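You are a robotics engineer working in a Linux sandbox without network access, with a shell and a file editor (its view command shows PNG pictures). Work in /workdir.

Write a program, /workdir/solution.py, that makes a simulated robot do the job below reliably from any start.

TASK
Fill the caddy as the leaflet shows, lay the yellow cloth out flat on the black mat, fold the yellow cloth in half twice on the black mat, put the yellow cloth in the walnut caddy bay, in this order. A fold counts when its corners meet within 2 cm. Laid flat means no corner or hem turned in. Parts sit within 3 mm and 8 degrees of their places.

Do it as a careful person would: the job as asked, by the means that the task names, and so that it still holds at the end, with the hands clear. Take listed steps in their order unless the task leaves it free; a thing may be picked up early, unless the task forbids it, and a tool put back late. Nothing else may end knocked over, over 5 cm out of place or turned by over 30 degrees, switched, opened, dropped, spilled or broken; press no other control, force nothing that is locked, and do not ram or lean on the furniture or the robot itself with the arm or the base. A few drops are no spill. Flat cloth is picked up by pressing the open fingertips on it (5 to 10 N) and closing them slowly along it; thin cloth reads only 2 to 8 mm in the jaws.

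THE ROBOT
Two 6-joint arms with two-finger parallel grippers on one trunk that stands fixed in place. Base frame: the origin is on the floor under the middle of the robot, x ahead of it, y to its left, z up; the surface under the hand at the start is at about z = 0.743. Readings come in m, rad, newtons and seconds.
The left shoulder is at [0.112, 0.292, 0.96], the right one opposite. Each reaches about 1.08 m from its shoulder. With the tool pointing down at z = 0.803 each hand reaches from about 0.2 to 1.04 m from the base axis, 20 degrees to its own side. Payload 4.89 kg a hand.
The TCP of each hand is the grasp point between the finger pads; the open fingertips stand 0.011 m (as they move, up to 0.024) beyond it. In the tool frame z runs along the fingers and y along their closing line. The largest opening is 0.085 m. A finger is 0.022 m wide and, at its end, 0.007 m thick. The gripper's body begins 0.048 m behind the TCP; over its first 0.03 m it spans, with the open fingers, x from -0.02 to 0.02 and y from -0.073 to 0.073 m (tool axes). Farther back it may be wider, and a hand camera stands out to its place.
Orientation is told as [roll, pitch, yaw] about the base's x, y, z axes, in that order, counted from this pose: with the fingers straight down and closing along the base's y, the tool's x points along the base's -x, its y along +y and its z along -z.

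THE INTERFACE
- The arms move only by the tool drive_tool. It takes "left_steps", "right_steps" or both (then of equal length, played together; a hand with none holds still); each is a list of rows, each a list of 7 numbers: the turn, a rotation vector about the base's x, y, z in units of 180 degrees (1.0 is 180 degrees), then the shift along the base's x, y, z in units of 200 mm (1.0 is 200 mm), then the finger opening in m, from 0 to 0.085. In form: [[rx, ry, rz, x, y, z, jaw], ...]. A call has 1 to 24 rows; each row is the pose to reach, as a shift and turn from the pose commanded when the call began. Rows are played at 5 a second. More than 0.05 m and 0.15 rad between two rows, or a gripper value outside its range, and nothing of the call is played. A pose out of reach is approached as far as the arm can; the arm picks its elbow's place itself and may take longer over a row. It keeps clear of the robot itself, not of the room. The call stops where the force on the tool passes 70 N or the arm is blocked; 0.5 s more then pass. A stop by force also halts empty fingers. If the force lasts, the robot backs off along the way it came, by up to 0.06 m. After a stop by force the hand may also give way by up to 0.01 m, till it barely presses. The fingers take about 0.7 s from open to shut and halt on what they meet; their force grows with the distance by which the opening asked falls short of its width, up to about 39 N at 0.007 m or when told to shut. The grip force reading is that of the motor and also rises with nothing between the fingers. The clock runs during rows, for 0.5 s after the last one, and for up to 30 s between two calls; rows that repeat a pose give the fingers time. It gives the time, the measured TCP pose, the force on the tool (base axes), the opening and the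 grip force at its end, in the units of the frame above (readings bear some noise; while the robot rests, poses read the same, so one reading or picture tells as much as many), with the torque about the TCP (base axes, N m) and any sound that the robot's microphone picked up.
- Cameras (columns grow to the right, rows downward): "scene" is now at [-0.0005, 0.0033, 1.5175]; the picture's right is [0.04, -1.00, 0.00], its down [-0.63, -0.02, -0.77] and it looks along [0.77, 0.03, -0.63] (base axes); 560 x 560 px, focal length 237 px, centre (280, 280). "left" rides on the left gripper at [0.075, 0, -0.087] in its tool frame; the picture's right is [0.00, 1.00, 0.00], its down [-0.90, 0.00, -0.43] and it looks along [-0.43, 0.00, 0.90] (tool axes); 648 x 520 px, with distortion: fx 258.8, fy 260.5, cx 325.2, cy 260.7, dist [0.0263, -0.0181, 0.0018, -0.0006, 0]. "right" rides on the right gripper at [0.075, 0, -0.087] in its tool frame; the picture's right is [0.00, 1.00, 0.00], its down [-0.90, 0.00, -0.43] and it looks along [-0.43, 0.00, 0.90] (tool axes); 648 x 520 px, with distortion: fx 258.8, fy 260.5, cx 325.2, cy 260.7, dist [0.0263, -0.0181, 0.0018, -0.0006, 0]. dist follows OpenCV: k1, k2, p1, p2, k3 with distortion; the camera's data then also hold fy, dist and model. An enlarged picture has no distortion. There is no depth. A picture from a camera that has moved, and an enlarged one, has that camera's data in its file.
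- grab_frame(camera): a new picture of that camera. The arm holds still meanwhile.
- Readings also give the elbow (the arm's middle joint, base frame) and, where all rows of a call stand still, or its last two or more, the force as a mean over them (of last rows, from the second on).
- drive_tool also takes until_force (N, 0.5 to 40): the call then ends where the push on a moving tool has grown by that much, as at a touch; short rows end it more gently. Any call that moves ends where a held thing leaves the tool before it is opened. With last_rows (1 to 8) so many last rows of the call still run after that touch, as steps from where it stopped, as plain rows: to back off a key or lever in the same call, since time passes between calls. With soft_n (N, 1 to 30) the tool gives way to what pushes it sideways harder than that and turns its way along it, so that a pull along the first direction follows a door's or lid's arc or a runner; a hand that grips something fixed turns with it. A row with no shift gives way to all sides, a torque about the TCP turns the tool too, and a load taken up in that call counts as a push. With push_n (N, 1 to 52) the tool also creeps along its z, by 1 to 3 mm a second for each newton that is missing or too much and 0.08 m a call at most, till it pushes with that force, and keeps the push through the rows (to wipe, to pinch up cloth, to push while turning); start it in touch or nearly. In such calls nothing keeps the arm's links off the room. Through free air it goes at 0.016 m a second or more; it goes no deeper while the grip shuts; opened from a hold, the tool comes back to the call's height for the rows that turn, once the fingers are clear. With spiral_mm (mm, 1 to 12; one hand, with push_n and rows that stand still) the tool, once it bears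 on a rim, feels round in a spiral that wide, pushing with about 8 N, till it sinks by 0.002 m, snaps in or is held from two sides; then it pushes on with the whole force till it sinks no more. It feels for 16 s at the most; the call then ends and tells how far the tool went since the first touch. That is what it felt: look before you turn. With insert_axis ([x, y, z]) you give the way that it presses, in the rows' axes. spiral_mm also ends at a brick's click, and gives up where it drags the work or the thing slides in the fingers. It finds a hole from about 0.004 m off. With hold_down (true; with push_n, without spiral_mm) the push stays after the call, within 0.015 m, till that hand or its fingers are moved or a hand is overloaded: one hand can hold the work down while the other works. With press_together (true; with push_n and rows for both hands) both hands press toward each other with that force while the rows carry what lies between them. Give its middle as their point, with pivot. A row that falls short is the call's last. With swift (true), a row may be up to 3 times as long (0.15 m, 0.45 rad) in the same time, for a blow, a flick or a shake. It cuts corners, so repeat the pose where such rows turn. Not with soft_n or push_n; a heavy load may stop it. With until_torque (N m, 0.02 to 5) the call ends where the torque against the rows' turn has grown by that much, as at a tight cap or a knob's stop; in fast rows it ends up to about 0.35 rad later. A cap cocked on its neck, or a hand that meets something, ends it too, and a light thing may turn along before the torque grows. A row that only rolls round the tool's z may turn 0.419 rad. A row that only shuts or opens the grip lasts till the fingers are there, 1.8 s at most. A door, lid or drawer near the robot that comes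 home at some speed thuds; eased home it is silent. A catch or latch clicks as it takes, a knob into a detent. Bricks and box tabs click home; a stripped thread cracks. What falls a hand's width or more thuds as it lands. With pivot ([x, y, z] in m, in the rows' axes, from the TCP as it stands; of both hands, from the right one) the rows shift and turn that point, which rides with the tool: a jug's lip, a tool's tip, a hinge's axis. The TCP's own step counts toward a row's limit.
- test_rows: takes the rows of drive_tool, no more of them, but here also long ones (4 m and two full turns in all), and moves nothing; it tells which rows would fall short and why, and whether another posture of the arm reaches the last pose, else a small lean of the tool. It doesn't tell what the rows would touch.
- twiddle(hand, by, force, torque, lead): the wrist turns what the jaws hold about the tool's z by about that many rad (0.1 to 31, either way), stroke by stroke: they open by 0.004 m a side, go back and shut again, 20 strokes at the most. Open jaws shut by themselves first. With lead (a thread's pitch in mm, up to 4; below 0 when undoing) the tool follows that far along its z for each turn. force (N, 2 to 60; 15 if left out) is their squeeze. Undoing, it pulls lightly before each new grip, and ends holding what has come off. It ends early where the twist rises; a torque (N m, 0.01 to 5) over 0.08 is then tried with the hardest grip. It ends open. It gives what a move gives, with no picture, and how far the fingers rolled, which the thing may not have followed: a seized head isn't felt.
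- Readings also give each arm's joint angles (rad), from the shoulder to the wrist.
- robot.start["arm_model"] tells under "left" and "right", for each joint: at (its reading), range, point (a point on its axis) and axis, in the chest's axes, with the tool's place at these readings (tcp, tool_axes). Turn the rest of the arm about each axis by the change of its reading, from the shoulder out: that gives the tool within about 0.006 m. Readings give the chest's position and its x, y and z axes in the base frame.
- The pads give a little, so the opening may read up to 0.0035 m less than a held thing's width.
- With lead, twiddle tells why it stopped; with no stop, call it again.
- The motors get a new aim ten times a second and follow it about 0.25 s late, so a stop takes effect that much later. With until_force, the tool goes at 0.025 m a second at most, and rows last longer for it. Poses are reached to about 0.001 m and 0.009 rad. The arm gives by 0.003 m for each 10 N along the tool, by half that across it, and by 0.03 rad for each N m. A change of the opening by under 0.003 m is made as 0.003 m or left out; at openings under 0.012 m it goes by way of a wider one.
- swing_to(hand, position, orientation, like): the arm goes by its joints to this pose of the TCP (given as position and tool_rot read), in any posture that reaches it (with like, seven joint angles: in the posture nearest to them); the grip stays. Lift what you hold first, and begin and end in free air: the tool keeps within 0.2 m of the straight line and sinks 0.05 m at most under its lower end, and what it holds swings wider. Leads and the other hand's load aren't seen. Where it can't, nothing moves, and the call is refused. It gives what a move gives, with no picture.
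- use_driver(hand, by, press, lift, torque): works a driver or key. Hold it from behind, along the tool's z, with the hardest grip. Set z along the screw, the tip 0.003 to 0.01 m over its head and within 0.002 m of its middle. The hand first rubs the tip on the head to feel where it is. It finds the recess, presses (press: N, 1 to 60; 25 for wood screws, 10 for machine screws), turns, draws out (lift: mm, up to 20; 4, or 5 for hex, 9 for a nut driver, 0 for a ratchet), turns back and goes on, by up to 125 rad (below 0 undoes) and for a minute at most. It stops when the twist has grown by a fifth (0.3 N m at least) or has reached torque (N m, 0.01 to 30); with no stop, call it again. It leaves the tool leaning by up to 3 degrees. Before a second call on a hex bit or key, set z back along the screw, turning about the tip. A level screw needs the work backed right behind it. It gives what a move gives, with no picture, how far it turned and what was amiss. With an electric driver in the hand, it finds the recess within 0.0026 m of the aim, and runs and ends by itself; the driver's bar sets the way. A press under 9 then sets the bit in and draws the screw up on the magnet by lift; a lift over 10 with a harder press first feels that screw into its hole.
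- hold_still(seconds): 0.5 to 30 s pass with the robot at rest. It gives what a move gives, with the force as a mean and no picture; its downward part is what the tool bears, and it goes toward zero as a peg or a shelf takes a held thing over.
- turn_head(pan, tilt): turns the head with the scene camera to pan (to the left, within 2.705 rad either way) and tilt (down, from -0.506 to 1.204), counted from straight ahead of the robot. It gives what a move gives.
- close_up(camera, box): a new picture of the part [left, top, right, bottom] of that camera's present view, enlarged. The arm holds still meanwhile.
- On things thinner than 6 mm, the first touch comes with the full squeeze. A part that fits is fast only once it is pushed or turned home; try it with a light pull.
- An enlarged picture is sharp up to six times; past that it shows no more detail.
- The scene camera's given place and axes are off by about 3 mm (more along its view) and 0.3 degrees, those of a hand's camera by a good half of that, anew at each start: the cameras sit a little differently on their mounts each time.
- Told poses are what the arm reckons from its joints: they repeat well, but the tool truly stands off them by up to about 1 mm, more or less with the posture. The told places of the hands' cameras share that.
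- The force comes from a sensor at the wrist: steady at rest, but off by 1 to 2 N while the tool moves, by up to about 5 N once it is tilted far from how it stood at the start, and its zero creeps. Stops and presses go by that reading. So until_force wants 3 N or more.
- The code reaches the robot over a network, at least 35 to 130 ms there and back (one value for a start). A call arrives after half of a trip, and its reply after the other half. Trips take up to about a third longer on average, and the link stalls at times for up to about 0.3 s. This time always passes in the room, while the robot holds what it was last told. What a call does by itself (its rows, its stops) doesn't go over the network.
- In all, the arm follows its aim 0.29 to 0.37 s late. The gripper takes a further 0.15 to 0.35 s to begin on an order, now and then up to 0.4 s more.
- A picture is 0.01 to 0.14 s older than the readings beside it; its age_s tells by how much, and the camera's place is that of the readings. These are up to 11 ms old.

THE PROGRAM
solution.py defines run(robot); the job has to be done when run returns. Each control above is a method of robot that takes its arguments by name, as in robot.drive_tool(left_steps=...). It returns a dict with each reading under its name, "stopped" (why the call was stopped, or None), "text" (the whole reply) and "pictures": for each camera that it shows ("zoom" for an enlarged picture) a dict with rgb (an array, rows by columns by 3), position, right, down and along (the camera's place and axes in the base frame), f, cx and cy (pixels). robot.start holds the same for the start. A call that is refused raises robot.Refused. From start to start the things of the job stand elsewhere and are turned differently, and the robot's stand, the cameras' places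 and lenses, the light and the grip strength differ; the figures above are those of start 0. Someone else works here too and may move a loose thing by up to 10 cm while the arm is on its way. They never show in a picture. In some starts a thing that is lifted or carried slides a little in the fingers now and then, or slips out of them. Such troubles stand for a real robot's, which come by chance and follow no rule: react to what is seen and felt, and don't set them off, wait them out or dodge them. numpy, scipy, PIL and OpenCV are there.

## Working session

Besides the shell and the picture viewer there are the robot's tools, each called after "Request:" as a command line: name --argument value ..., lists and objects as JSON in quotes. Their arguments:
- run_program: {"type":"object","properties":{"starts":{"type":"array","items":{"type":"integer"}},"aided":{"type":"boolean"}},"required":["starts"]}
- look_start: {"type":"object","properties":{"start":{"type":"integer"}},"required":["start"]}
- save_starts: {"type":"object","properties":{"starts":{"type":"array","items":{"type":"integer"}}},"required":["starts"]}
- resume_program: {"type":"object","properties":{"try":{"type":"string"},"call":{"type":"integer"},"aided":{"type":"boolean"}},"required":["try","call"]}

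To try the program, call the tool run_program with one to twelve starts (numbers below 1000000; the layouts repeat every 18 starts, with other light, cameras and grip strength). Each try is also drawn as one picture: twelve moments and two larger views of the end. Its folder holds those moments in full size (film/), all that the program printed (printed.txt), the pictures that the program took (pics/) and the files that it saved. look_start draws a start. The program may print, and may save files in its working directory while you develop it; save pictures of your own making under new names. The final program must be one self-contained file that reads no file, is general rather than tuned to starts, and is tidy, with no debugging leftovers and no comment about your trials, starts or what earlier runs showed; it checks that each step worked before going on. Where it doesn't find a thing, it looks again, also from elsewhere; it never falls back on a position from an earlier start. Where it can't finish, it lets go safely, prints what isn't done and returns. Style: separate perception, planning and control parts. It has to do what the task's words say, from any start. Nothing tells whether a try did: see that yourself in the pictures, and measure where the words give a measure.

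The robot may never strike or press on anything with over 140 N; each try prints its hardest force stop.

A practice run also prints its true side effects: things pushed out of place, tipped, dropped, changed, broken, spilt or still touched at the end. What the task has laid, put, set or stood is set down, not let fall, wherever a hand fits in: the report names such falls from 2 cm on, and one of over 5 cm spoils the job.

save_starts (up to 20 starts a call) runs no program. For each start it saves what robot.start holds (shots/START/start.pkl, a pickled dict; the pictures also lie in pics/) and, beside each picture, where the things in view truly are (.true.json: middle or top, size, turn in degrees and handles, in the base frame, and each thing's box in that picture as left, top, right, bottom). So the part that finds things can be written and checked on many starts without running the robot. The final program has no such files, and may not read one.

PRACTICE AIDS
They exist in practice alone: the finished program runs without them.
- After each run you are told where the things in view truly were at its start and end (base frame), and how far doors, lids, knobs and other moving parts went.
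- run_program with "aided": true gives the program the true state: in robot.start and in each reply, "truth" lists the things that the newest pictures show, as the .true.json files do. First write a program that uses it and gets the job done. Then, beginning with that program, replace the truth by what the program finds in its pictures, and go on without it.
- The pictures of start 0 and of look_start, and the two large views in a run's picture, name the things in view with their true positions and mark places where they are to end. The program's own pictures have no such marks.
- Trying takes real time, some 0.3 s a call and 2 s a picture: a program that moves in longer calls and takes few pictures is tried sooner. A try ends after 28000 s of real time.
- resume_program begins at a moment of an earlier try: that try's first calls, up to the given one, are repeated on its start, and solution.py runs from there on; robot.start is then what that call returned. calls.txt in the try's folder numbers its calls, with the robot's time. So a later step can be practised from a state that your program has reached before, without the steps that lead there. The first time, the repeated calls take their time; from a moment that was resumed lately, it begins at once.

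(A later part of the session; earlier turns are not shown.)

```bash
cd /workdir && cat src/b9zz_plan_fold.py && cat src/b4_cloth.py
```

```text
# =============================================================================
# Planning: folding the cloth and drawing it into the bay
# =============================================================================
# The folds are planned in a level frame whose origin lies between the fingertips as the first fold ends. Its x runs
# from the crease to the open edge and its y to the left.

HEM_INSET = 0.014
HALF_SPAN = CLOTH_SIDE / 2 - HEM_INSET
HALVED = np.array([[0.133, CLOTH_SIDE / 2 + 0.002], [0.133, -CLOTH_SIDE / 2 - 0.002]])
CREASE_GRIP, CORNER_GRIP = np.array([0.004, 0.02 - HALF_SPAN]), np.array([-0.013, 0.02])
FOLD_SITES = ((-0.12, 0.025), (-0.14, 0.022), (-0.158, 0.015), (-0.095, 0.025), (-0.07, 0.028), (-0.04, 0.028), (-0.025, 0.028))
SCOOP_GAP = 0.002


def tips_at(xy, z, axes, jaw=0.0):
    """The pose with the fingertips so high over a point of the mat."""
    return Pose(at_height(xy, MAT_Z + z) - axes[:, 2] * fingertip_reach(jaw), axes)


def scoop_at(xy, z, axes, jaw):
    """The pose of a leaning hand with the edge of its lower pad over a point, and that finger so high over the mat."""
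    side, reach = -np.sign(axes[2, 1]), fingertip_reach(jaw)
    drop = min((axes @ [x * FINGER_WIDTH / 2, side * (jaw / 2 + FINGER_THICKNESS), reach])[2] for x in (-1, 1))
    return Pose(at_height(xy - (axes @ [0.0, side * jaw / 2, reach])[:2], MAT_Z + z - drop), axes)


def within_reach(arm, pose):
    """The pose leaned about its fingertips, away from the shoulder, as far as the reach asks."""
    return pose if arm.spare(pose) > 0.006 else over_fingertips(arm, fingertips(pose), *yaw_and_lean(pose.axes))


def placed(steps, frame, arms):
    """Steps given in a frame, in the base frame."""
    return [replace(step, ways={hand: [within_reach(arms[hand], frame @ pose) for pose in way] for hand, way in step.ways.items()})
            for step in steps]


def halving():
    """Lets the cloth hang doubled from the middles of its side hems, lays it down toward the robot, and lifts it again."""
    def ways(*stages):
        return {hand: [tips_at((x, OUTWARD[hand] * HALF_SPAN), z, tool_axes(-OUTWARD[hand] * np.pi / 2, (lean, 0.0)))
                       for x, z, lean in stages] for hand in HANDS}

    return [Step(ways((0.225, 0.17, 0.0)), settle=2, holding=HANDS),
            Step(ways((0.21, 0.14, 0.1), (0.13, 0.105, 0.3), (0.06, 0.06, 0.55), (0.0, 0.016, 0.8)), settle=1, holding=HANDS),
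            Step(ways((0.08, 0.1, 0.4)), holding=HANDS)]


def taking_hem(corner):
    """Takes both layers of the halved cloth's right-hand hem, at the crease and near the open corner at this place.

    The right hand lifts the crease for the left one to take it over. The left one then lifts the hem, so that the right
    hand can get a finger under both layers and follow them to their corner.
    """
    straight, mirrored, sideways = tool_axes(-np.pi / 2, (0.8, 0.0)), tool_axes(np.pi / 2, (0.8, 0.0)), tool_axes(0.0, (0.0, 0.7))
    fanned = turn(-0.8 * straight[:, 1] * np.sign(straight[2, 1])) @ straight
    lifted = tips_at((0.002, -HALF_SPAN), 0.028, mirrored)
    backed = lifted.shifted(-0.045 * mirrored[:, 2])
    raised = tips_at(CREASE_GRIP + (0.011, 0.0), 0.05, straight)
    entry, grip = np.array([0.054, corner[1]]), corner + CORNER_GRIP
    return [
        Step({}, {LEFT: 0.02}, settle=3),
        Step({LEFT: [tips_at((-0.04, HALF_SPAN), 0.024, straight)], RIGHT: [lifted]}, holding=(RIGHT,)),
        Step({LEFT: [scoop_at(CREASE_GRIP + (-0.049, 0.036), 0.004, fanned, 0.03)]}, {LEFT: 0.03}, 0.15, 1),
        Step({LEFT: [scoop_at(CREASE_GRIP + (0.0, 0.016), SCOOP_GAP, fanned, 0.03)]}, speed=0.06, settle=1),
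        Step({}, {RIGHT: 0.02}, settle=3),
        Step({RIGHT: [backed]}),
        Step({RIGHT: [backed.shifted(np.array([0.0, -0.06, 0.05])), scoop_at(entry - (0.0, 0.07), 0.06, sideways, 0.04)]},
             {RIGHT: 0.04}, 0.22),
        Step({LEFT: [scoop_at(CREASE_GRIP, SCOOP_GAP, straight, 0.03)]}, speed=0.06, settle=1),
        Step({LEFT: [tips_at(CREASE_GRIP, 0.012, straight)]}, {LEFT: 0.0}, settle=2, holding=(LEFT,)),
        Step({LEFT: [raised], RIGHT: [scoop_at(entry - (0.0, 0.025), 0.03, sideways, 0.04)]}, speed=0.08, settle=1, holding=(LEFT,)),
        Step({RIGHT: [scoop_at(entry - (0.0, 0.008), SCOOP_GAP + 0.001, sideways, 0.04),
                      scoop_at(entry + (0.0, 0.022), SCOOP_GAP, sideways, 0.04)]}, speed=0.05, settle=1),
        Step({LEFT: [raised, tips_at(CREASE_GRIP, 0.02, straight)],
              RIGHT: [scoop_at(grip - (back, 0.0), SCOOP_GAP, sideways, 0.04) for back in (0.03, 0.0)]}, speed=0.05, settle=1),
        Step({RIGHT: [tips_at(grip, 0.012, sideways)]}, {RIGHT: 0.0}, settle=2, holding=HANDS),
    ]


def turning_over(corners):
    """Turns the hem held over like a page, till the right of these two open corners lies on the left one.

    The first step ends with the hem in the air and the left corner in the right hand's view.
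    """
    def arc(start, end, height, angle):
        return start + (end - start) * (1 - np.cos(angle)) / 2, 0.018 + height * dist(start, end) / 2 * np.sin(angle)

    crease_end = CREASE_GRIP * (1, 0) + corners[0] - (HALVED[0, 0], 0.042)
    corner_end = corners[0] + (CORNER_GRIP[0], -0.038)
    angles = np.linspace(0, np.pi, 13)[1:]
    left = [tips_at(*arc(CREASE_GRIP, crease_end, 0.85, angle), tool_axes(angle - np.pi / 2, (0.8 + 0.45 * np.sin(angle), 0.0)))
            for angle in angles]
    right = [tips_at(*arc(corners[1] + CORNER_GRIP, corner_end, 0.9, angle), tool_axes(0.0, (0.0, max(0.0, 0.7 * (1 - angle / 1.9)))))
             for angle in angles]
    return [
        Step({LEFT: left[:8], RIGHT: right[:8]}, speed=0.08, settle=1, holding=HANDS),
        Step({LEFT: left[8:], RIGHT: right[8:]}, speed=0.08, settle=1, holding=HANDS),
        Step({RIGHT: [right[-1].shifted(np.array([0.0, 0.02, 0.0]))]}, {LEFT: 0.02, RIGHT: 0.04}, 0.035, 1),
        Step({LEFT: [left[-1].shifted(np.array([-0.04, 0.0, 0.008]))], RIGHT: [right[-1].shifted(np.array([0.0, 0.02, 0.03]))]}, speed=0.06),
    ]


def fold_frames(arms, mat, obstacles):
    """The frames in which both folds can be made clear of the things, each with its stages, the handiest first."""
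    found, script = [], halving()[:2] + taking_hem(HALVED[1]) + turning_over(HALVED)
    for site in FOLD_SITES:
        frame = mat @ level_pose(*site, 0.0)
        stages = stages_of(placed(script, frame, arms))
        if all(room(arms[hand], hand_body(jaw), pose, obstacles, girth=0.055) > 0.002
               for stage in stages for hand, (pose, jaw) in stage.items()) and all(
                capsule_gap(*(arms[hand].capsules(*stage[hand]) for hand in HANDS)) > 0.004 for stage in stages):
            leaning = max(dist(stage[hand][0].axes[:, 2], frame.axes @ wanted[hand][0].axes[:, 2])
                          for stage, wanted in zip(stages, stages_of(script)) for hand in HANDS)
            found.append((round(leaning, 2), frame, stages))
    return [option[1:] for option in sorted(found, key=lambda option: option[0])]


def plan_halving_holds(arms, corners, obstacles):
    """Holds on the middles of the two hems of the flat cloth that face the most to the left and the right; or None."""
    middles = (corners + np.roll(corners, -1, 0)) / 2
    for side in np.argsort(-middles[:, 1])[:2]:
        holds = []
        for hand, hem in zip(HANDS, (side, (side + 2) % 4)):
            inward = unit(corners.mean(0) - middles[hem])
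            pinch = Pinch(middles[hem] + HEM_INSET * inward, across(inward), inward, MAT_Z, 0.004, 0.0, CREASE_JAW)
            pose = fingertip_pose(arms[hand], pinch.spot, MAT_Z, bearing(inward), pinch.jaw)
            if pose is not None and room(arms[hand], hand_body(pinch.jaw), pose, obstacles) > 0.004:
                holds.append(Hold(hand, pinch, pose, 0.0, 0.0))
        if len(holds) == 2:
            return holds
    return None


def drawing_in(grip, yaw, caddy):
    """Draws the folded cloth by its crease, gripped at a point with this yaw, low over the rim and down into the bay."""
    bay, final = caddy.to_base([*BAY_CENTRE, 0.0])[:2], bearing(caddy.axes[:, 0])
    away, side = heading(yaw - np.pi / 2), heading(final + np.pi / 2)

    def over_bay(*stages):
        return {RIGHT: [tips_at(bay + y * side, z, tool_axes(final)) for y, z in stages]}

    start = [tips_at(grip + shift * away, z, tool_axes(yaw)) for shift, z in ((0.002, 0.012), (0.03, 0.02))]
    return [Step({RIGHT: start + over_bay((0.21, 0.02), (0.15, 0.062))[RIGHT]}, speed=0.07, settle=1, holding=(RIGHT,)),
            Step(over_bay((0.08, 0.062), (0.04, 0.04), (0.0, 0.025), (-0.052, 0.018)), speed=0.07, settle=1, holding=(RIGHT,)),
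            Step(over_bay((-0.068, 0.018)), {RIGHT: 0.032}, 0.03, 1),
            Step(over_bay((-0.068, 0.12)))]


def plan_smoothing(arm, stack, goal, obstacles):
    """A press that draws the corner of the stack's topmost layer to a goal; or None."""
    top = stack.outer - 0.012 if stack.top is None else stack.top
    spot = stack.pose.to_base([*np.minimum(top, stack.outer) - 0.02, stack.ground + 0.004])
    return press_at(arm, obstacles, spot, 0.02, goal[:2] - stack.pose.to_base([*top, 0.0])[:2])


def smoothing_goal(stack, caddy):
    """Where to draw the topmost layer's corner: on the mat to the others; in the bay to its walls, which stop the others."""
    if is_in_bay(stack.corners, caddy):
        return caddy.to_base([*np.add(BAY_CENTRE, np.array(BAY_SIZE) / 2) - (0.004, 0.007), 0.0])
    return stack.pose.to_base([*stack.outer - (0.002, 0.004), 0.0])


# =============================================================================
# Perception: the cloth
# =============================================================================

def cloth_mask(view, palest=-0.42):
    """Where a picture shows the yellow cloth."""
    red, blue, _ = colours(view)
    mask = ((blue < palest) & (red > 0.03) & (red < 0.1 - 0.28 * blue) & (red < 0.33)).astype(np.uint8)
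    return cv2.morphologyEx(mask, cv2.MORPH_CLOSE, np.ones((5, 5), np.uint8))


def mottle(light, inside, finest):
    """The fine pattern of a picture at even contrast, in the part that counts."""
    def blur(image, sigma):
        return cv2.GaussianBlur(image * inside, (0, 0), sigma) / (cv2.GaussianBlur(inside, (0, 0), sigma) + 1e-4)

    detail = blur(light, finest) - blur(light, 3.5 * finest)
    return inside * detail / np.sqrt(blur(detail ** 2, 4.3 * finest) + 1e-5)


def weave(view):
    """The cloth's mottle, the part of the picture where it counts, and the cloth's mask."""
    mask = cloth_mask(view) * (1 if view.hidden is None else 1 - view.hidden)
    inside = cv2.erode(mask, np.ones((5, 5), np.uint8)).astype(np.float32)
    return np.dstack([mottle(view.shades[..., :2].mean(2), inside, 0.85), inside, mask.astype(np.float32)])


def largest_patch(mask):
    count, labels, stats, _ = cv2.connectedComponentsWithStats(mask.astype(np.uint8))
    return labels == (1 + np.argmax(stats[1:, cv2.CC_STAT_AREA]) if count > 1 else -1)


def disc(radius):
    return cv2.getStructuringElement(cv2.MORPH_ELLIPSE, (2 * radius + 1,) * 2)


class Relief:
    """The cloth from above, matched between two pictures: where it lies, and how high above the ground."""

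    def __init__(self, views, bench, centre, half):
        self.views, self.grid = views, Grid.around(centre, half, 0.0015)
        feet = self.grid.points(0.0)
        self.ground = ground_z(bench, feet[..., :2])
        levels = TABLE_Z + np.concatenate([np.arange(-0.001, 0.02, 0.001), np.arange(0.02, 0.075, 0.0018)])
        weaves = [weave(view) for view in views]
        scores = np.array([self._match(weaves, z) for z in levels])
        best = scores.max(0)
        sure = best > max(0.3, 0.55 * np.median(best[best > 0.3]) if best.max() > 0.3 else 0.0)
        self.mask = largest_patch(ndimage.binary_fill_holes(cv2.morphologyEx(
            cv2.morphologyEx(sure.astype(np.uint8), cv2.MORPH_OPEN, disc(1)), cv2.MORPH_CLOSE, disc(4))))
        nearest = ndimage.distance_transform_edt(~sure, return_distances=False, return_indices=True)
        top = ndimage.median_filter(levels[scores.argmax(0)][tuple(nearest)], 5)
        self.top = ndimage.gaussian_filter(top, 2)
        self.height = np.where(self.mask, top - self.ground, 0.0).astype(np.float32)
        self.doubtful = self.mask & ~sure
        self.seen = np.all([view.shows(view.project(self.grid.points(MAT_Z)), 3) for view in views], axis=0)
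        contours, _ = cv2.findContours(self.mask.astype(np.uint8), cv2.RETR_EXTERNAL, cv2.CHAIN_APPROX_NONE)
        self.outline = even_loop(self.grid.to_xy(contours[0][:, 0]), 0.002) if contours else np.zeros((0, 2))

    def _match(self, weaves, z):
        coarse = Grid(self.grid.low, self.grid.low + self.grid.step * (np.array(self.grid.shape) + 8), self.grid.step * 8)
        cells = np.float32(np.indices(self.grid.shape)[::-1].transpose(1, 2, 0) / 8)
        first, second = (sample(image, cv2.remap(np.float32(view.project(coarse.points(z))), cells, None, cv2.INTER_LINEAR))
                         for view, image in zip(self.views, weaves))
        both = first[..., 1] * second[..., 1]
        sums = cv2.GaussianBlur(np.dstack([first[..., 0] * second[..., 0], first[..., 0] ** 2 * both, second[..., 0] ** 2 * both]),
                                (0, 0), 3.0)
        likeness = sums[..., 0] / np.sqrt(sums[..., 1] * sums[..., 2] + 0.001)
        return np.where(np.minimum(first[..., 2], second[..., 2]) > 0.5, likeness, -1.0).astype(np.float32)

    @property
    def share(self):
        """The area covered, as a share of the whole cloth's."""
        return float(self.mask.sum()) * (self.grid.step / CLOTH_SIDE) ** 2

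    @property
    def is_cut_off(self):
        return bool(np.any(self.mask & ~ndimage.binary_erosion(self.seen, iterations=3)))

    @property
    def middle(self):
        return self.grid.to_xy(ndimage.center_of_mass(self.mask)[::-1])

    def at(self, image, xy):
        return sample(image.astype(np.float32), self.grid.to_pixels(xy))

    def surface(self, xy):
        return self.at(self.top, xy)

    def heights(self, xy):
        """The cloth's heights at those of these places that it covers."""
        inside = self.at(self.mask, xy) > 0.99
        return self.at(self.height, xy)[inside] if inside.any() else np.zeros(1)


def even_loop(points, step):
    """A closed line, smoothed and marked at even steps, running counterclockwise."""
    points = ndimage.gaussian_filter1d(points, 1.2, axis=0, mode="wrap")
    points = points if cv2.contourArea(np.float32(points), oriented=True) > 0 else points[::-1]
    loop = np.vstack([points, points[:1]])
    marks = np.concatenate([[0.0], np.cumsum(np.linalg.norm(np.diff(loop, axis=0), axis=1))])
    return np.column_stack([np.interp(np.arange(0, marks[-1], step), marks, column) for column in loop.T])


@dataclass
class Corner:
    """A point that sticks out of the cloth's outline, its two edges, and how unlike a free flat corner it is."""
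    tip: np.ndarray
    edges: np.ndarray
    angle: float
    height: float
    flaw: float

    @property
    def inward(self):
        return unit(self.edges.sum(0))


def find_corners(relief):
    """The corners of the cloth's outline, the cleanest first."""
    outline, reach = relief.outline, 22
    if len(outline) < 4 * reach:
        return []
    sharpness = sum(np.sum((np.roll(outline, k, 0) + np.roll(outline, -k, 0) - 2 * outline) * inward_normals(outline), 1) / k
                    for k in (5, 10, 18))
    corners = []
    for index in np.flatnonzero((sharpness == ndimage.maximum_filter1d(sharpness, 21, mode="wrap")) & (sharpness > 0.003)):
        tip = outline[index]
        sides = [outline[(index + way * np.arange(3, reach)) % len(outline)] for way in (1, -1)]
        edges = np.array([unit(side[-6:].mean(0) - side[:3].mean(0)) for side in sides])
        crooked = max(np.abs((side - side.mean(0)) @ across(edge)).max() for side, edge in zip(sides, edges))
        angle = (bearing(edges[1]) - bearing(edges[0])) % (2 * np.pi)
        steps = np.arange(0.003, 0.045, 0.003)
        wedge = tip + np.array([a * edges[0] + b * edges[1] for a in steps for b in steps if a + b < 0.055])
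        if angle > 2.6 or relief.at(relief.seen, tip + np.array([heading(a) * 0.012 for a in range(6)])).min() < 0.5:
            continue
        heights = relief.heights(wedge)
        height = float(np.percentile(heights, 80))
        blunt = max(np.abs((tip - side.mean(0)) @ across(edge)) for side, edge in zip(sides, edges))
        flaw = abs(angle - np.pi / 2) / 0.4 + crooked / 0.004 + blunt / 0.006 + max(0.0, height - 0.003) / 0.006
        corners.append(Corner(tip, edges, float(angle), height, float(flaw)))
    return sorted(corners, key=lambda corner: corner.flaw)


def inward_normals(outline):
    tangents = np.roll(outline, -4, 0) - np.roll(outline, 4, 0)
    return tangents[:, ::-1] * (-1, 1) / np.maximum(np.linalg.norm(tangents, axis=1, keepdims=True), 1e-9)


@dataclass
class Hem:
    """A straight stretch of the cloth's outline, with the cloth on its left."""
    ends: np.ndarray
    share: float

    @property
    def length(self):
        return dist(*self.ends)

    @property
    def along(self):
        return unit(self.ends[1] - self.ends[0])

    @property
    def inward(self):
        return across(self.along)


def find_hems(relief, shortest=0.19):
    """The long straight stretches that bound the cloth."""
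    outline = relief.outline
    depths = outline @ heading(np.radians(np.arange(360)))
    weights = np.exp(-((depths.max(0) - depths) / 0.005) ** 2)
    support = weights.sum(0)
    hems = []
    for index in np.flatnonzero((support == ndimage.maximum_filter1d(support, 51, mode="wrap")) & (support > 25)):
        along = heading(np.radians(index + 90))
        near = outline[depths[:, index] > depths[:, index].max() - 0.009]
        line = np.average(outline, axis=0, weights=weights[:, index])
        stations = (near - line) @ along
        if np.ptp(stations) > shortest:
            hems.append(Hem(line + np.outer([stations.min(), stations.max()], along), len(near) * 0.002 / np.ptp(stations)))
    return hems


@dataclass
class Square:
    """Where the cloth would lie if it were flat, the points of it nearest the four corners, and its gaps by side."""
    pose: Pose
    tips: np.ndarray
    gaps: np.ndarray

    @property
    def corners(self):
        return self.pose.to_base(corners_of((0, 0), (CLOTH_SIDE, CLOTH_SIDE), 0.0))[:, :2]

    def outward(self, side):
        return heading(bearing(self.pose.axes[:, 0]) + (side - 1) * np.pi / 2)


def fit_square(relief, doubt):
    """The square of the cloth's size that holds its outline and touches it along the greatest length.

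    The edge that faces along the plane vector doubt counts for less.
    """
    outline = relief.outline
    weights = 1 - 0.6 * np.maximum(-inward_normals(outline) @ doubt, 0)
    rough = np.radians(cv2.minAreaRect(np.float32(outline))[2])
    fits = []
    for angle in rough + np.radians(np.arange(-12, 12.1, 0.5)):
        score, centre = 0.0, np.zeros(2)
        for axis in (heading(angle), heading(angle + np.pi / 2)):
            places = outline @ axis
            middles = (places.min() + places.max()) / 2 + np.arange(-0.07, 0.07, 0.0005)
            beyond = np.abs(places - middles[:, None]) - CLOTH_SIDE / 2
            scores = np.sum(weights * np.exp(-(beyond / 0.003) ** 2) - 3 * (beyond > 0.005), axis=1)
            score, centre = score + scores.max(), centre + axis * middles[scores.argmax()]
        fits.append((score, level_pose(*centre, wrap(angle, np.pi / 2))))
    pose = max(fits, key=lambda fit: fit[0])[1]
    corners = pose.to_base(corners_of((0, 0), (CLOTH_SIDE, CLOTH_SIDE), 0.0))[:, :2]
    sides = np.linspace(corners, np.roll(corners, -1, 0), 41, axis=1)
    tips = outline[np.argmax(outline @ (corners - pose.p[:2]).T, axis=0)]
    return Square(pose, tips, spatial.cKDTree(outline).query(sides)[0])


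def is_flat(square, relief):
    return relief.share > 0.99 and square.gaps[:, 0].max() < 0.008 and square.gaps.max() < 0.013


def is_on_mat(points, mat, overhang=0.002):
    return bool(np.all(np.abs(mat.to_local(np.insert(points, 2, 0.0, axis=1))[:, :2]) < MAT_SIDE / 2 + overhang))


def is_in_bay(points, caddy):
    return bool(np.all(np.abs(caddy.to_local(np.insert(points, 2, 0.0, axis=1))[:, :2] - BAY_CENTRE) < np.array(BAY_SIZE) / 2 + 0.012))


def corner_near(view, frame, expected, height=0.001):
    """The outline's corner near a point of a frame, from its two edges, which run along the axes this high over the mat."""
    mask, signs, corner = cloth_mask(view, palest=-0.25).astype(np.float32), np.sign(expected), []
    for axis in range(2):
        depths, insets = np.meshgrid(np.arange(-0.04, 0.04, 0.00025), np.linspace(0.01, 0.04, 9))
        points = expected + signs * np.dstack([depths, -insets])[..., ::1 - 2 * axis]
        covered = sample(mask, view.project(frame.to_base(np.insert(points, 2, MAT_Z + height, axis=2))))
        corner.append(expected[axis] + signs[axis] * (np.median(covered.sum(1)) * 0.00025 - 0.04))
    return np.array(corner)


def flat_corners(relief, square):
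    """The exact corners of the flat cloth, counterclockwise."""
    local = [np.mean([corner_near(view, square.pose, expected) for view in relief.views], axis=0)
             for expected in corners_of((0, 0), (CLOTH_SIDE, CLOTH_SIDE), 0.0)[:, :2]]
    return square.pose.to_base(np.insert(local, 2, 0.0, axis=1))[:, :2]


def weave_map(views, frame, centre, half, surface):
    """The cloth's mottle round a point of a frame, at a millimetre a pixel; surface gives the cloth's z at any places."""
    points = frame.to_base(Grid.around(centre, half, 0.001).points(0.0))
    points[..., 2] = surface(points[..., :2])
    maps = []
    for view in views:
        pixels = view.project(points)
        inside = cv2.erode(np.float32(sample(np.float32(cloth_mask(view, palest=-0.25)), pixels) > 0.9), np.ones((3, 3)))
        light = cv2.GaussianBlur(view.shades[..., :2].mean(2), (0, 0), 0.35 * dist(pixels[0, 0], pixels[0, 1]))
        maps.append(mottle(sample(light, pixels), inside, 0.7))
    total = np.sum(maps, axis=0)
    return np.float32(total / np.sqrt(np.sum(total ** 2) / (np.count_nonzero(total) + 1) + 1e-6))


@dataclass
class Pattern:
    """The relief of the flat cloth, its corners and the way it faces: by their mottle the corners are known again."""
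    relief: Relief
    corners: np.ndarray
    yaw: float = 0.0

    def turned(self, angle):
        return replace(self, yaw=self.yaw + angle)

    def corner_near(self, views, frame, expected, surface):
        """The corner of the topmost layer near a point of a frame, with whose axes it runs; or None.

        A square at the corner is matched together with a strip along either edge, since a wrinkle may cross the other.
        """
        signs = np.sign(expected)
        seen = weave_map(views, frame, expected - 0.045 * signs, 0.08, surface)
        corner = self.corners[np.argmax(self.corners @ turn_z(self.yaw)[:2, :2] @ signs)]
        patches = [weave_map(self.relief.views, level_pose(*corner, self.yaw + skew), -0.045 * signs, 0.04, self.relief.surface)
                   for skew in np.linspace(-0.25, 0.25, 17)]
        depths = np.abs(Grid.around(-0.045 * signs, 0.04, 0.001).points(0.0)[..., :2])
        square, *strips = (np.all(depths < size, axis=2) for size in ((0.035, 0.035), (0.029, 0.075), (0.075, 0.029)))
        weights = [np.float32(square / square.sum() + strip / strip.sum()) / 2 for strip in strips]
        scores = np.max([cv2.matchTemplate(seen, patch * weight, cv2.TM_CCORR) for patch in patches for weight in weights], axis=0)
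        note('match', score=round(float(scores.max()), 2))
        return expected + np.argwhere(scores == scores.max())[0] * 0.001 - 0.04 if scores.max() > 0.33 else None


@dataclass
class Stack:
    """The box round the folded cloth, the share of it that is covered and the ground's z under it.

    In the box's frame: outer is the open corner of all layers together, tips are the points of the outline that stick
    out the most on either side of it, and top is the corner of the topmost layer, if it is known.
    """
    pose: Pose
    size: np.ndarray
    fill: float
    ground: float
    outer: np.ndarray
    tips: np.ndarray
    top: np.ndarray

    @property
    def corners(self):
        return self.pose.to_base(corners_of((0, 0), self.size, 0.0))[:, :2]

    @property
    def is_a_quarter(self):
        return bool(np.all(np.abs(self.size - CLOTH_SIDE / 2) < 0.016)) and self.fill > 0.9

    @property
    def spread(self):
        return np.inf if self.top is None else spatial.distance.pdist([self.top, self.outer, *self.tips]).max()


def measure_stack(relief, pattern):
    """The stack whose open corners lie ahead on the left; pattern is that of its topmost layer."""
    yaw = wrap(np.radians(cv2.minAreaRect(np.float32(relief.outline))[2]), np.pi / 2)
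    local = relief.outline @ turn_z(yaw)[:2, :2]
    low, high = np.percentile(local, (3, 97), axis=0)
    pose, size = level_pose(*turn_z(yaw)[:2, :2] @ (low + high) / 2, yaw), high - low
    near_corner = pose.to_base([*size / 2 - 0.02, 0.0])
    ground = float(relief.at(relief.ground, near_corner))
    outer = np.mean([corner_near(view, pose, size / 2, ground + 0.004 - MAT_Z) for view in relief.views], axis=0)
    outline = local - (low + high) / 2
    tips = outline[np.argmax(outline @ [[1.0, 0.5], [0.5, 1.0]], axis=0)]
    top = pattern.corner_near(relief.views, pose, size / 2, relief.surface)
    note('stack', top=top is not None and (top * 1000).round().tolist(), outer=(outer * 1000).round(), tips=(tips * 1000).round().tolist(),
         true=[(pose.to_local(c)[:2] * 1000).round().tolist() for c in SPY[0].things.get('yellow cloth', {}).get('own_corners', [])])
    return Stack(pose, size, relief.share * CLOTH_SIDE ** 2 / np.prod(size), ground, outer, tips, top)
```

```bash
cd /workdir && cat src/b2_see.py && ls runs | tail -30
```

```text
# =============================================================================
# Perception: colours, edges and the fixed things on the table
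# =============================================================================

def ramp(value, low, high):
    return np.clip((value - low) / (high - low), 0.0, 1.0)


def colours(view):
    """Redness and blueness (log ratios to green) and brightness of the white-balanced picture."""
    rgb = cv2.GaussianBlur(view.rgb.astype(np.float32), (0, 0), 0.8) * view.gain.astype(np.float32)
    logs = np.log(rgb + 4.0)
    return logs[..., 0] - logs[..., 1], logs[..., 2] - logs[..., 1], rgb[..., 1]


def table_colour(view):
    """How far each pixel looks like the table's teal top, from 0 to 1."""
    red, blue, _ = colours(view)
    return ramp(-red, 0.05, 0.13) * ramp(blue, -0.2, -0.1) * ramp(-blue, -0.3, -0.18)


def grey_gain(rgb):
    """The gains that make the middle one of these colours grey."""
    logs = np.log(rgb.reshape(-1, 3).astype(float) + 2.0)
    return np.exp(-np.median(logs - logs[:, 1:2], axis=0))


def level_pose(x, y, yaw, z=0.0):
    return Pose(np.array([x, y, z], float), turn_z(yaw))


def corners_of(centre, size, z):
    signs = np.array([[-1, -1], [1, -1], [1, 1], [-1, 1]])
    return np.column_stack([np.asarray(centre) + signs * np.asarray(size) / 2, np.full(4, z)])


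def rim(centre, size, z, spacing, margin=0.002):
    """Points along a level circle or rectangle, and their outward normals."""
    if len(size) == 1:
        angles = np.linspace(0, 2 * np.pi, max(12, int(np.pi * size[0] / spacing)), endpoint=False)
        normals = np.column_stack([np.cos(angles), np.sin(angles), 0 * angles])
        return at_height(centre, z) + normals * size[0] / 2, normals
    points, normals = [], []
    corners = corners_of(centre, size, z)
    for a, b in zip(corners, np.roll(corners, -1, 0)):
        along = unit(b - a)
        for step in np.linspace(margin, dist(a, b) - margin, max(3, int(dist(a, b) / spacing))):
            points.append(a + along * step)
            normals.append(np.cross(along, UP))
    return np.array(points), np.array(normals)


def picture_normals(view, points, normals):
    """Pixels of level outline points, the outline's outward direction there, and pixels per metre across it."""
    pixels = view.project(points)
    tangent = view.project(points + 1e-3 * np.cross(UP, normals)) - pixels
    outward = view.project(points + 1e-3 * normals) - pixels
    direction = np.column_stack([tangent[:, 1], -tangent[:, 0]]) / np.linalg.norm(tangent, axis=1, keepdims=True)
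    scale = np.sum(direction * outward, axis=1)
    return pixels, direction * np.sign(scale)[:, None], np.abs(scale) * 1e3


def steepest_step(image, pixels, directions, reach, rising=False):
    """Offsets (px) to the steepest step of the image along each direction, and how steep it is."""
    longest = float(np.max(reach))
    offsets = np.arange(-longest - 3, longest + 3.01, 0.5)
    sideways = np.column_stack([-directions[:, 1], directions[:, 0]])
    line = pixels[:, None] + offsets[:, None] * directions[:, None]
    profile = sum(sample(image, line + k * sideways[:, None]) for k in (-1.5, 0.0, 1.5)) / 3
    slope = ndimage.gaussian_filter1d(profile.reshape(*line.shape[:2], -1), 2.0, axis=1, order=1) * 2
    slope = slope.mean(-1) if rising else np.sqrt((slope ** 2).mean(-1))
    allowed = np.abs(offsets) <= np.broadcast_to(reach, len(pixels))[:, None]
    best = np.argmax(np.where(allowed, slope, -np.inf), axis=1)
    before, peak, after = (slope[np.arange(len(best)), best + k] for k in (-1, 0, 1))
    is_peak = (peak >= before) & (peak >= after)
    nudge = 0.25 * (after - before) / np.maximum(2 * peak - before - after, 1e-6)
    return offsets[best] + np.where(is_peak, nudge, 0.0), np.where(is_peak, peak, 0.0)


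def best_match(grid, layers, yaws):
    """The level pose that best fits a template: layers of (map, [(centre, size, weight), ...]) rectangles."""
    best = (-np.inf, None)
    half = int(0.3 / grid.step)
    local = Grid((-half * grid.step,) * 2, ((half + 0.5) * grid.step,) * 2, grid.step).points(0.0)
    for yaw in yaws:
        xy = (local @ turn_z(yaw))[..., :2]
        score = 0.0
        for image, boxes in layers:
            masks = [(np.all(np.abs(xy - centre) <= np.array(size) / 2, -1), weight) for centre, size, weight in boxes]
            kernel = sum(mask * weight / mask.sum() for mask, weight in masks)
            score = score + cv2.filter2D(image, -1, kernel.astype(np.float32), borderType=cv2.BORDER_CONSTANT)
        row, column = np.unravel_index(np.argmax(score), score.shape)
        if score[row, column] > best[0]:
            best = (score[row, column], level_pose(*grid.to_xy((column, row)), yaw))
    return best


def border_boxes(size, width, weight):
    """Template rectangles that frame a rectangle from outside (width > 0) or inside (width < 0)."""
    x, y = size
    return [((s * (x + width) / 2, 0), (abs(width), y), weight / 4) for s in (-1, 1)] + \
           [((0, s * (y + width) / 2), (x, abs(width)), weight / 4) for s in (-1, 1)]


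def find_mat(view):
    """The black mat: a square that is not teal, framed by teal."""
    grid = Grid((0.1, -0.8), (1.4, 0.8), 0.005)
    teal = grid.rectify(view, table_colour(view), MAT_Z)
    red, blue, _ = colours(view)
    grey = grid.rectify(view, 1 - ramp(np.hypot(red, blue), 0.1, 0.2), MAT_Z)
    size = (MAT_SIDE, MAT_SIDE)
    score, pose = best_match(grid, [(teal, border_boxes(size, 0.02, 1.0) + border_boxes(size, -0.02, -1.0)),
                                    (grey, [((0, 0), size, 0.5)])], np.radians(np.arange(-44, 45, 2)))
    return pose if score > 0.8 else None


def find_caddy(view):
    """The walnut caddy: a brown rectangle with dark holes at one end."""
    grid = Grid((0.1, -0.9), (1.4, 0.8), 0.004)
    red, blue, bright = colours(view)
    brown = ramp(red, 0.05, 0.13) * ramp(blue, -0.55, -0.4)
    shade = np.log(cv2.GaussianBlur(bright, (0, 0), view.focal[0] * 0.015) + 4) - np.log(bright + 4)
    holes = [(hole.centre, np.resize(hole.size, 2) * 0.8, 1 / len(HOLES)) for hole in HOLES]
    frame = border_boxes(CADDY_SIZE, 0.02, -0.5) + border_boxes(CADDY_SIZE, -0.02, 0.5) + [((0, 0), CADDY_SIZE, 0.5)]
    layers = [(grid.rectify(view, brown, CADDY_Z), frame), (grid.rectify(view, np.clip(shade, -0.5, 0.5), CADDY_Z), holes)]
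    _, coarse = best_match(grid, layers, np.radians(np.arange(-180, 180, 10)))
    score, pose = best_match(grid, layers, bearing(coarse.axes[:, 0]) + np.radians(np.arange(-8, 8.1, 1)))
    return pose if score > 0.65 else None


def find_leaflet(view, mat):
    """The leaflet's stand, by the line where its sheet meets the table behind the mat."""
    grid = Grid(mat.p[:2] + (0.1, -0.55), mat.p[:2] + (0.6, 0.45), 0.004)
    teal = grid.rectify(view, table_colour(view), TABLE_Z)
    front, width = -LEAFLET_SIZE[0] / 2, LEAFLET_SIZE[1]
    boxes = [((front - 0.012, 0), (0.02, width), 1.0), ((front + 0.02, 0), (0.035, width), -1.0),
             ((front + 0.012, width / 2 + 0.03), (0.02, 0.04), 0.2), ((front + 0.012, -width / 2 - 0.03), (0.02, 0.04), 0.2)]
    score, pose = best_match(grid, [(teal, boxes)], np.radians(np.arange(-30, 31, 2)))
    return pose if score > 0.7 else None


def mat_outline(mat, eye):
    """The mat's outline as seen from eye: its lower edge on the sides that face the eye."""
    points, normals = rim((0, 0), (MAT_SIDE, MAT_SIDE), MAT_Z, 0.008, margin=0.025)
    facing = np.sum((mat.to_local(eye) - points) * normals, axis=1) > 0
    points[facing, 2] = TABLE_Z
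    return points, normals


def caddy_outline(holes):
    """The rims of the bay and of these holes."""
    rims = [rim(BAY_CENTRE, BAY_SIZE, CADDY_Z, 0.012, margin=0.01)]
    rims += [rim(hole.centre, hole.size, CADDY_Z, 0.003) for hole in holes]
    return np.concatenate([r[0] for r in rims]), np.concatenate([r[1] for r in rims])


def nudge(values):
    """The small change of pose given by three shifts and a rotation vector."""
    return Pose(np.array(values[:3], float), turn(values[3:6]))


def slid(pose, values):
    """The pose shifted in x and y and turned about the vertical."""
    return Pose(pose.p + (values[0], values[1], 0.0), turn_z(values[2]) @ pose.axes)


def best_slide(outlines, reach=0.03, step=0.0015):
    """The level shift that lays these (view, points, outward normals) outlines best on dark-to-light edges."""
    shifts = Grid.around((0, 0), reach, step).points(0.0).reshape(-1, 1, 3)
    score = 0.0
    for view, points, normals in outlines:
        logs = np.log(cv2.GaussianBlur(view.rgb.mean(2, dtype=np.float32), (0, 0), 1.0) + 8.0)
        inner, outer = (view.project(points + shifts + side * step * normals) for side in (-1, 1))
        rise = np.clip(sample(logs, outer) - sample(logs, inner), -0.3, 0.3)
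        score = score + np.mean(rise * view.shows(inner, 2) * view.shows(outer, 2), axis=1)
    return shifts[np.argmax(score), 0]


def first_fit(sightings, things):
    """Rough poses of the things as the hands' cameras see them, and the turn of the scene camera that agrees."""
    def outlines(poses, cameras, names):
        return [(view, poses[name].to_base(points), normals @ poses[name].axes.T)
                for view, name, points, normals in sightings if view.camera in cameras and name in names]

    things = {name: pose.shifted(best_slide(outlines(things, HANDS, [name]))) for name, pose in things.items()}
    scene = outlines(things, ["scene"], things)
    camera, middle = scene[0][0].pose, scene[0][1].mean(0)
    swing = turn_between(unit(camera.to_local(middle + best_slide(scene))), unit(camera.to_local(middle)))
    return things, {"scene": [0, 0, 0, *Rotation.from_matrix(swing).as_rotvec()], LEFT: [0] * 6, RIGHT: [0] * 6}


def adjust(sightings, things, cameras, reaches=(0.005, 0.003, 0.0015, 0.0015)):
    """Fits the level poses of things, and the mounting errors of cameras, to the edges in the pictures.

    sightings: (view, name of a thing, outline points, their normals); cameras: a first guess of each one's error.
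    Returns the things' poses, the cameras' errors, and for each sighting the share of its points that lie on an edge.
    """
    names = list(things)
    spread = np.concatenate([[0.02, 0.02, 0.1]] * len(names)
                            + [[0.003, 0.003, 0.005] + [0.005] * 3 if c == "scene" else [0.0015] * 3 + [0.003] * 3
                               for c in cameras])

    def unpack(x):
        x = x * spread
        poses = {name: slid(things[name], x[3 * i:3 * i + 3]) for i, name in enumerate(names)}
        return poses, {c: nudge(x[3 * len(names) + 6 * i:][:6]) for i, c in enumerate(cameras)}

    def misses(x, edges):
        poses, errors = unpack(x)
        return [np.sum((view.corrected(errors).project(poses[name].to_base(points)) - found) * directions, axis=1) / scale
                for view, name, points, found, directions, scale, _ in edges]

    x = np.concatenate([np.zeros(3 * len(names)), *cameras.values()]) / spread
    for reach in reaches:
        poses, errors = unpack(x)
        edges = []
        for view, name, points, normals in sightings:
            pixels, directions, scale = picture_normals(view.corrected(errors), poses[name].to_base(points),
                                                        normals @ poses[name].axes.T)
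            seen = view.shows(pixels, margin=8)
            offsets, steep = steepest_step(view.rgb.mean(2, dtype=np.float32), pixels, directions,
                                           np.clip(reach * scale, 2.0, 40.0), rising=True)
            good = seen & (steep > 1.0)
            edges.append((view, name, points[good], (pixels + offsets[:, None] * directions)[good],
                          directions[good], scale[good], seen.sum()))
        noise = max(reach / 6, 0.0003)

        def residuals(x):
            scaled = np.concatenate(misses(x, edges)) / noise
            return np.concatenate([np.sign(scaled) * np.sqrt(np.log1p(scaled ** 2)), x])

        x = optimize.least_squares(residuals, x, max_nfev=25).x
    shares = [np.sum(np.abs(miss) < 0.001) / max(edge[-1], 1) for miss, edge in zip(misses(x, edges), edges)]
    return (*unpack(x), shares)


def refind_caddy(view, caddy, holes):
    """The caddy by the rims of its bay and of these empty holes; None where they aren't seen near their places."""
    points, normals = caddy_outline(holes)
    shift = best_slide([(view, caddy.to_base(points), normals @ caddy.axes.T)], reach=0.0075, step=0.001)
    poses, _, shares = adjust([(view, "caddy", points, normals)], {"caddy": caddy.shifted(shift)}, {}, (0.003, 0.0015, 0.001))
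    return poses["caddy"] if shares[0] > 0.5 else None


def silhouette(view, pose, pieces, grow=0):
    """The picture mask of convex pieces at a pose."""
    mask = np.zeros(view.rgb.shape[:2], np.uint8)
    for piece in pieces:
        hull = cv2.convexHull(np.clip(view.project(pose.to_base(piece)), -4000, 4000).astype(np.float32))
        cv2.fillConvexPoly(mask, np.round(hull * 8).astype(np.int32), 1, shift=3)
    return cv2.dilate(mask, np.ones((2 * grow + 1,) * 2, np.uint8)) if grow else mask


def own_hand_mask(view, tool, jaw):
    """Where a hand's camera sees that hand."""
    base = slab(0.041, [(-0.066, -0.045, 0.045), (-0.095, -0.06, 0.06)])
    return silhouette(view, tool, finger_pieces(jaw) + [base], grow=int(0.025 * view.focal[0]))
055_start0
056_start0
057_start0
058_start0
059_start0
060_start0
061_start0
062_start0
063_start10
063_start13
063_start17
063_start2
063_start8
063_start9
064_start0
065_start1
065_start11
065_start17
065_start5
065_start7
065_start9
066_start0
067_start0
068_start0
069_start1
069_start11
069_start17
069_start7
069_start8
069_start9
```

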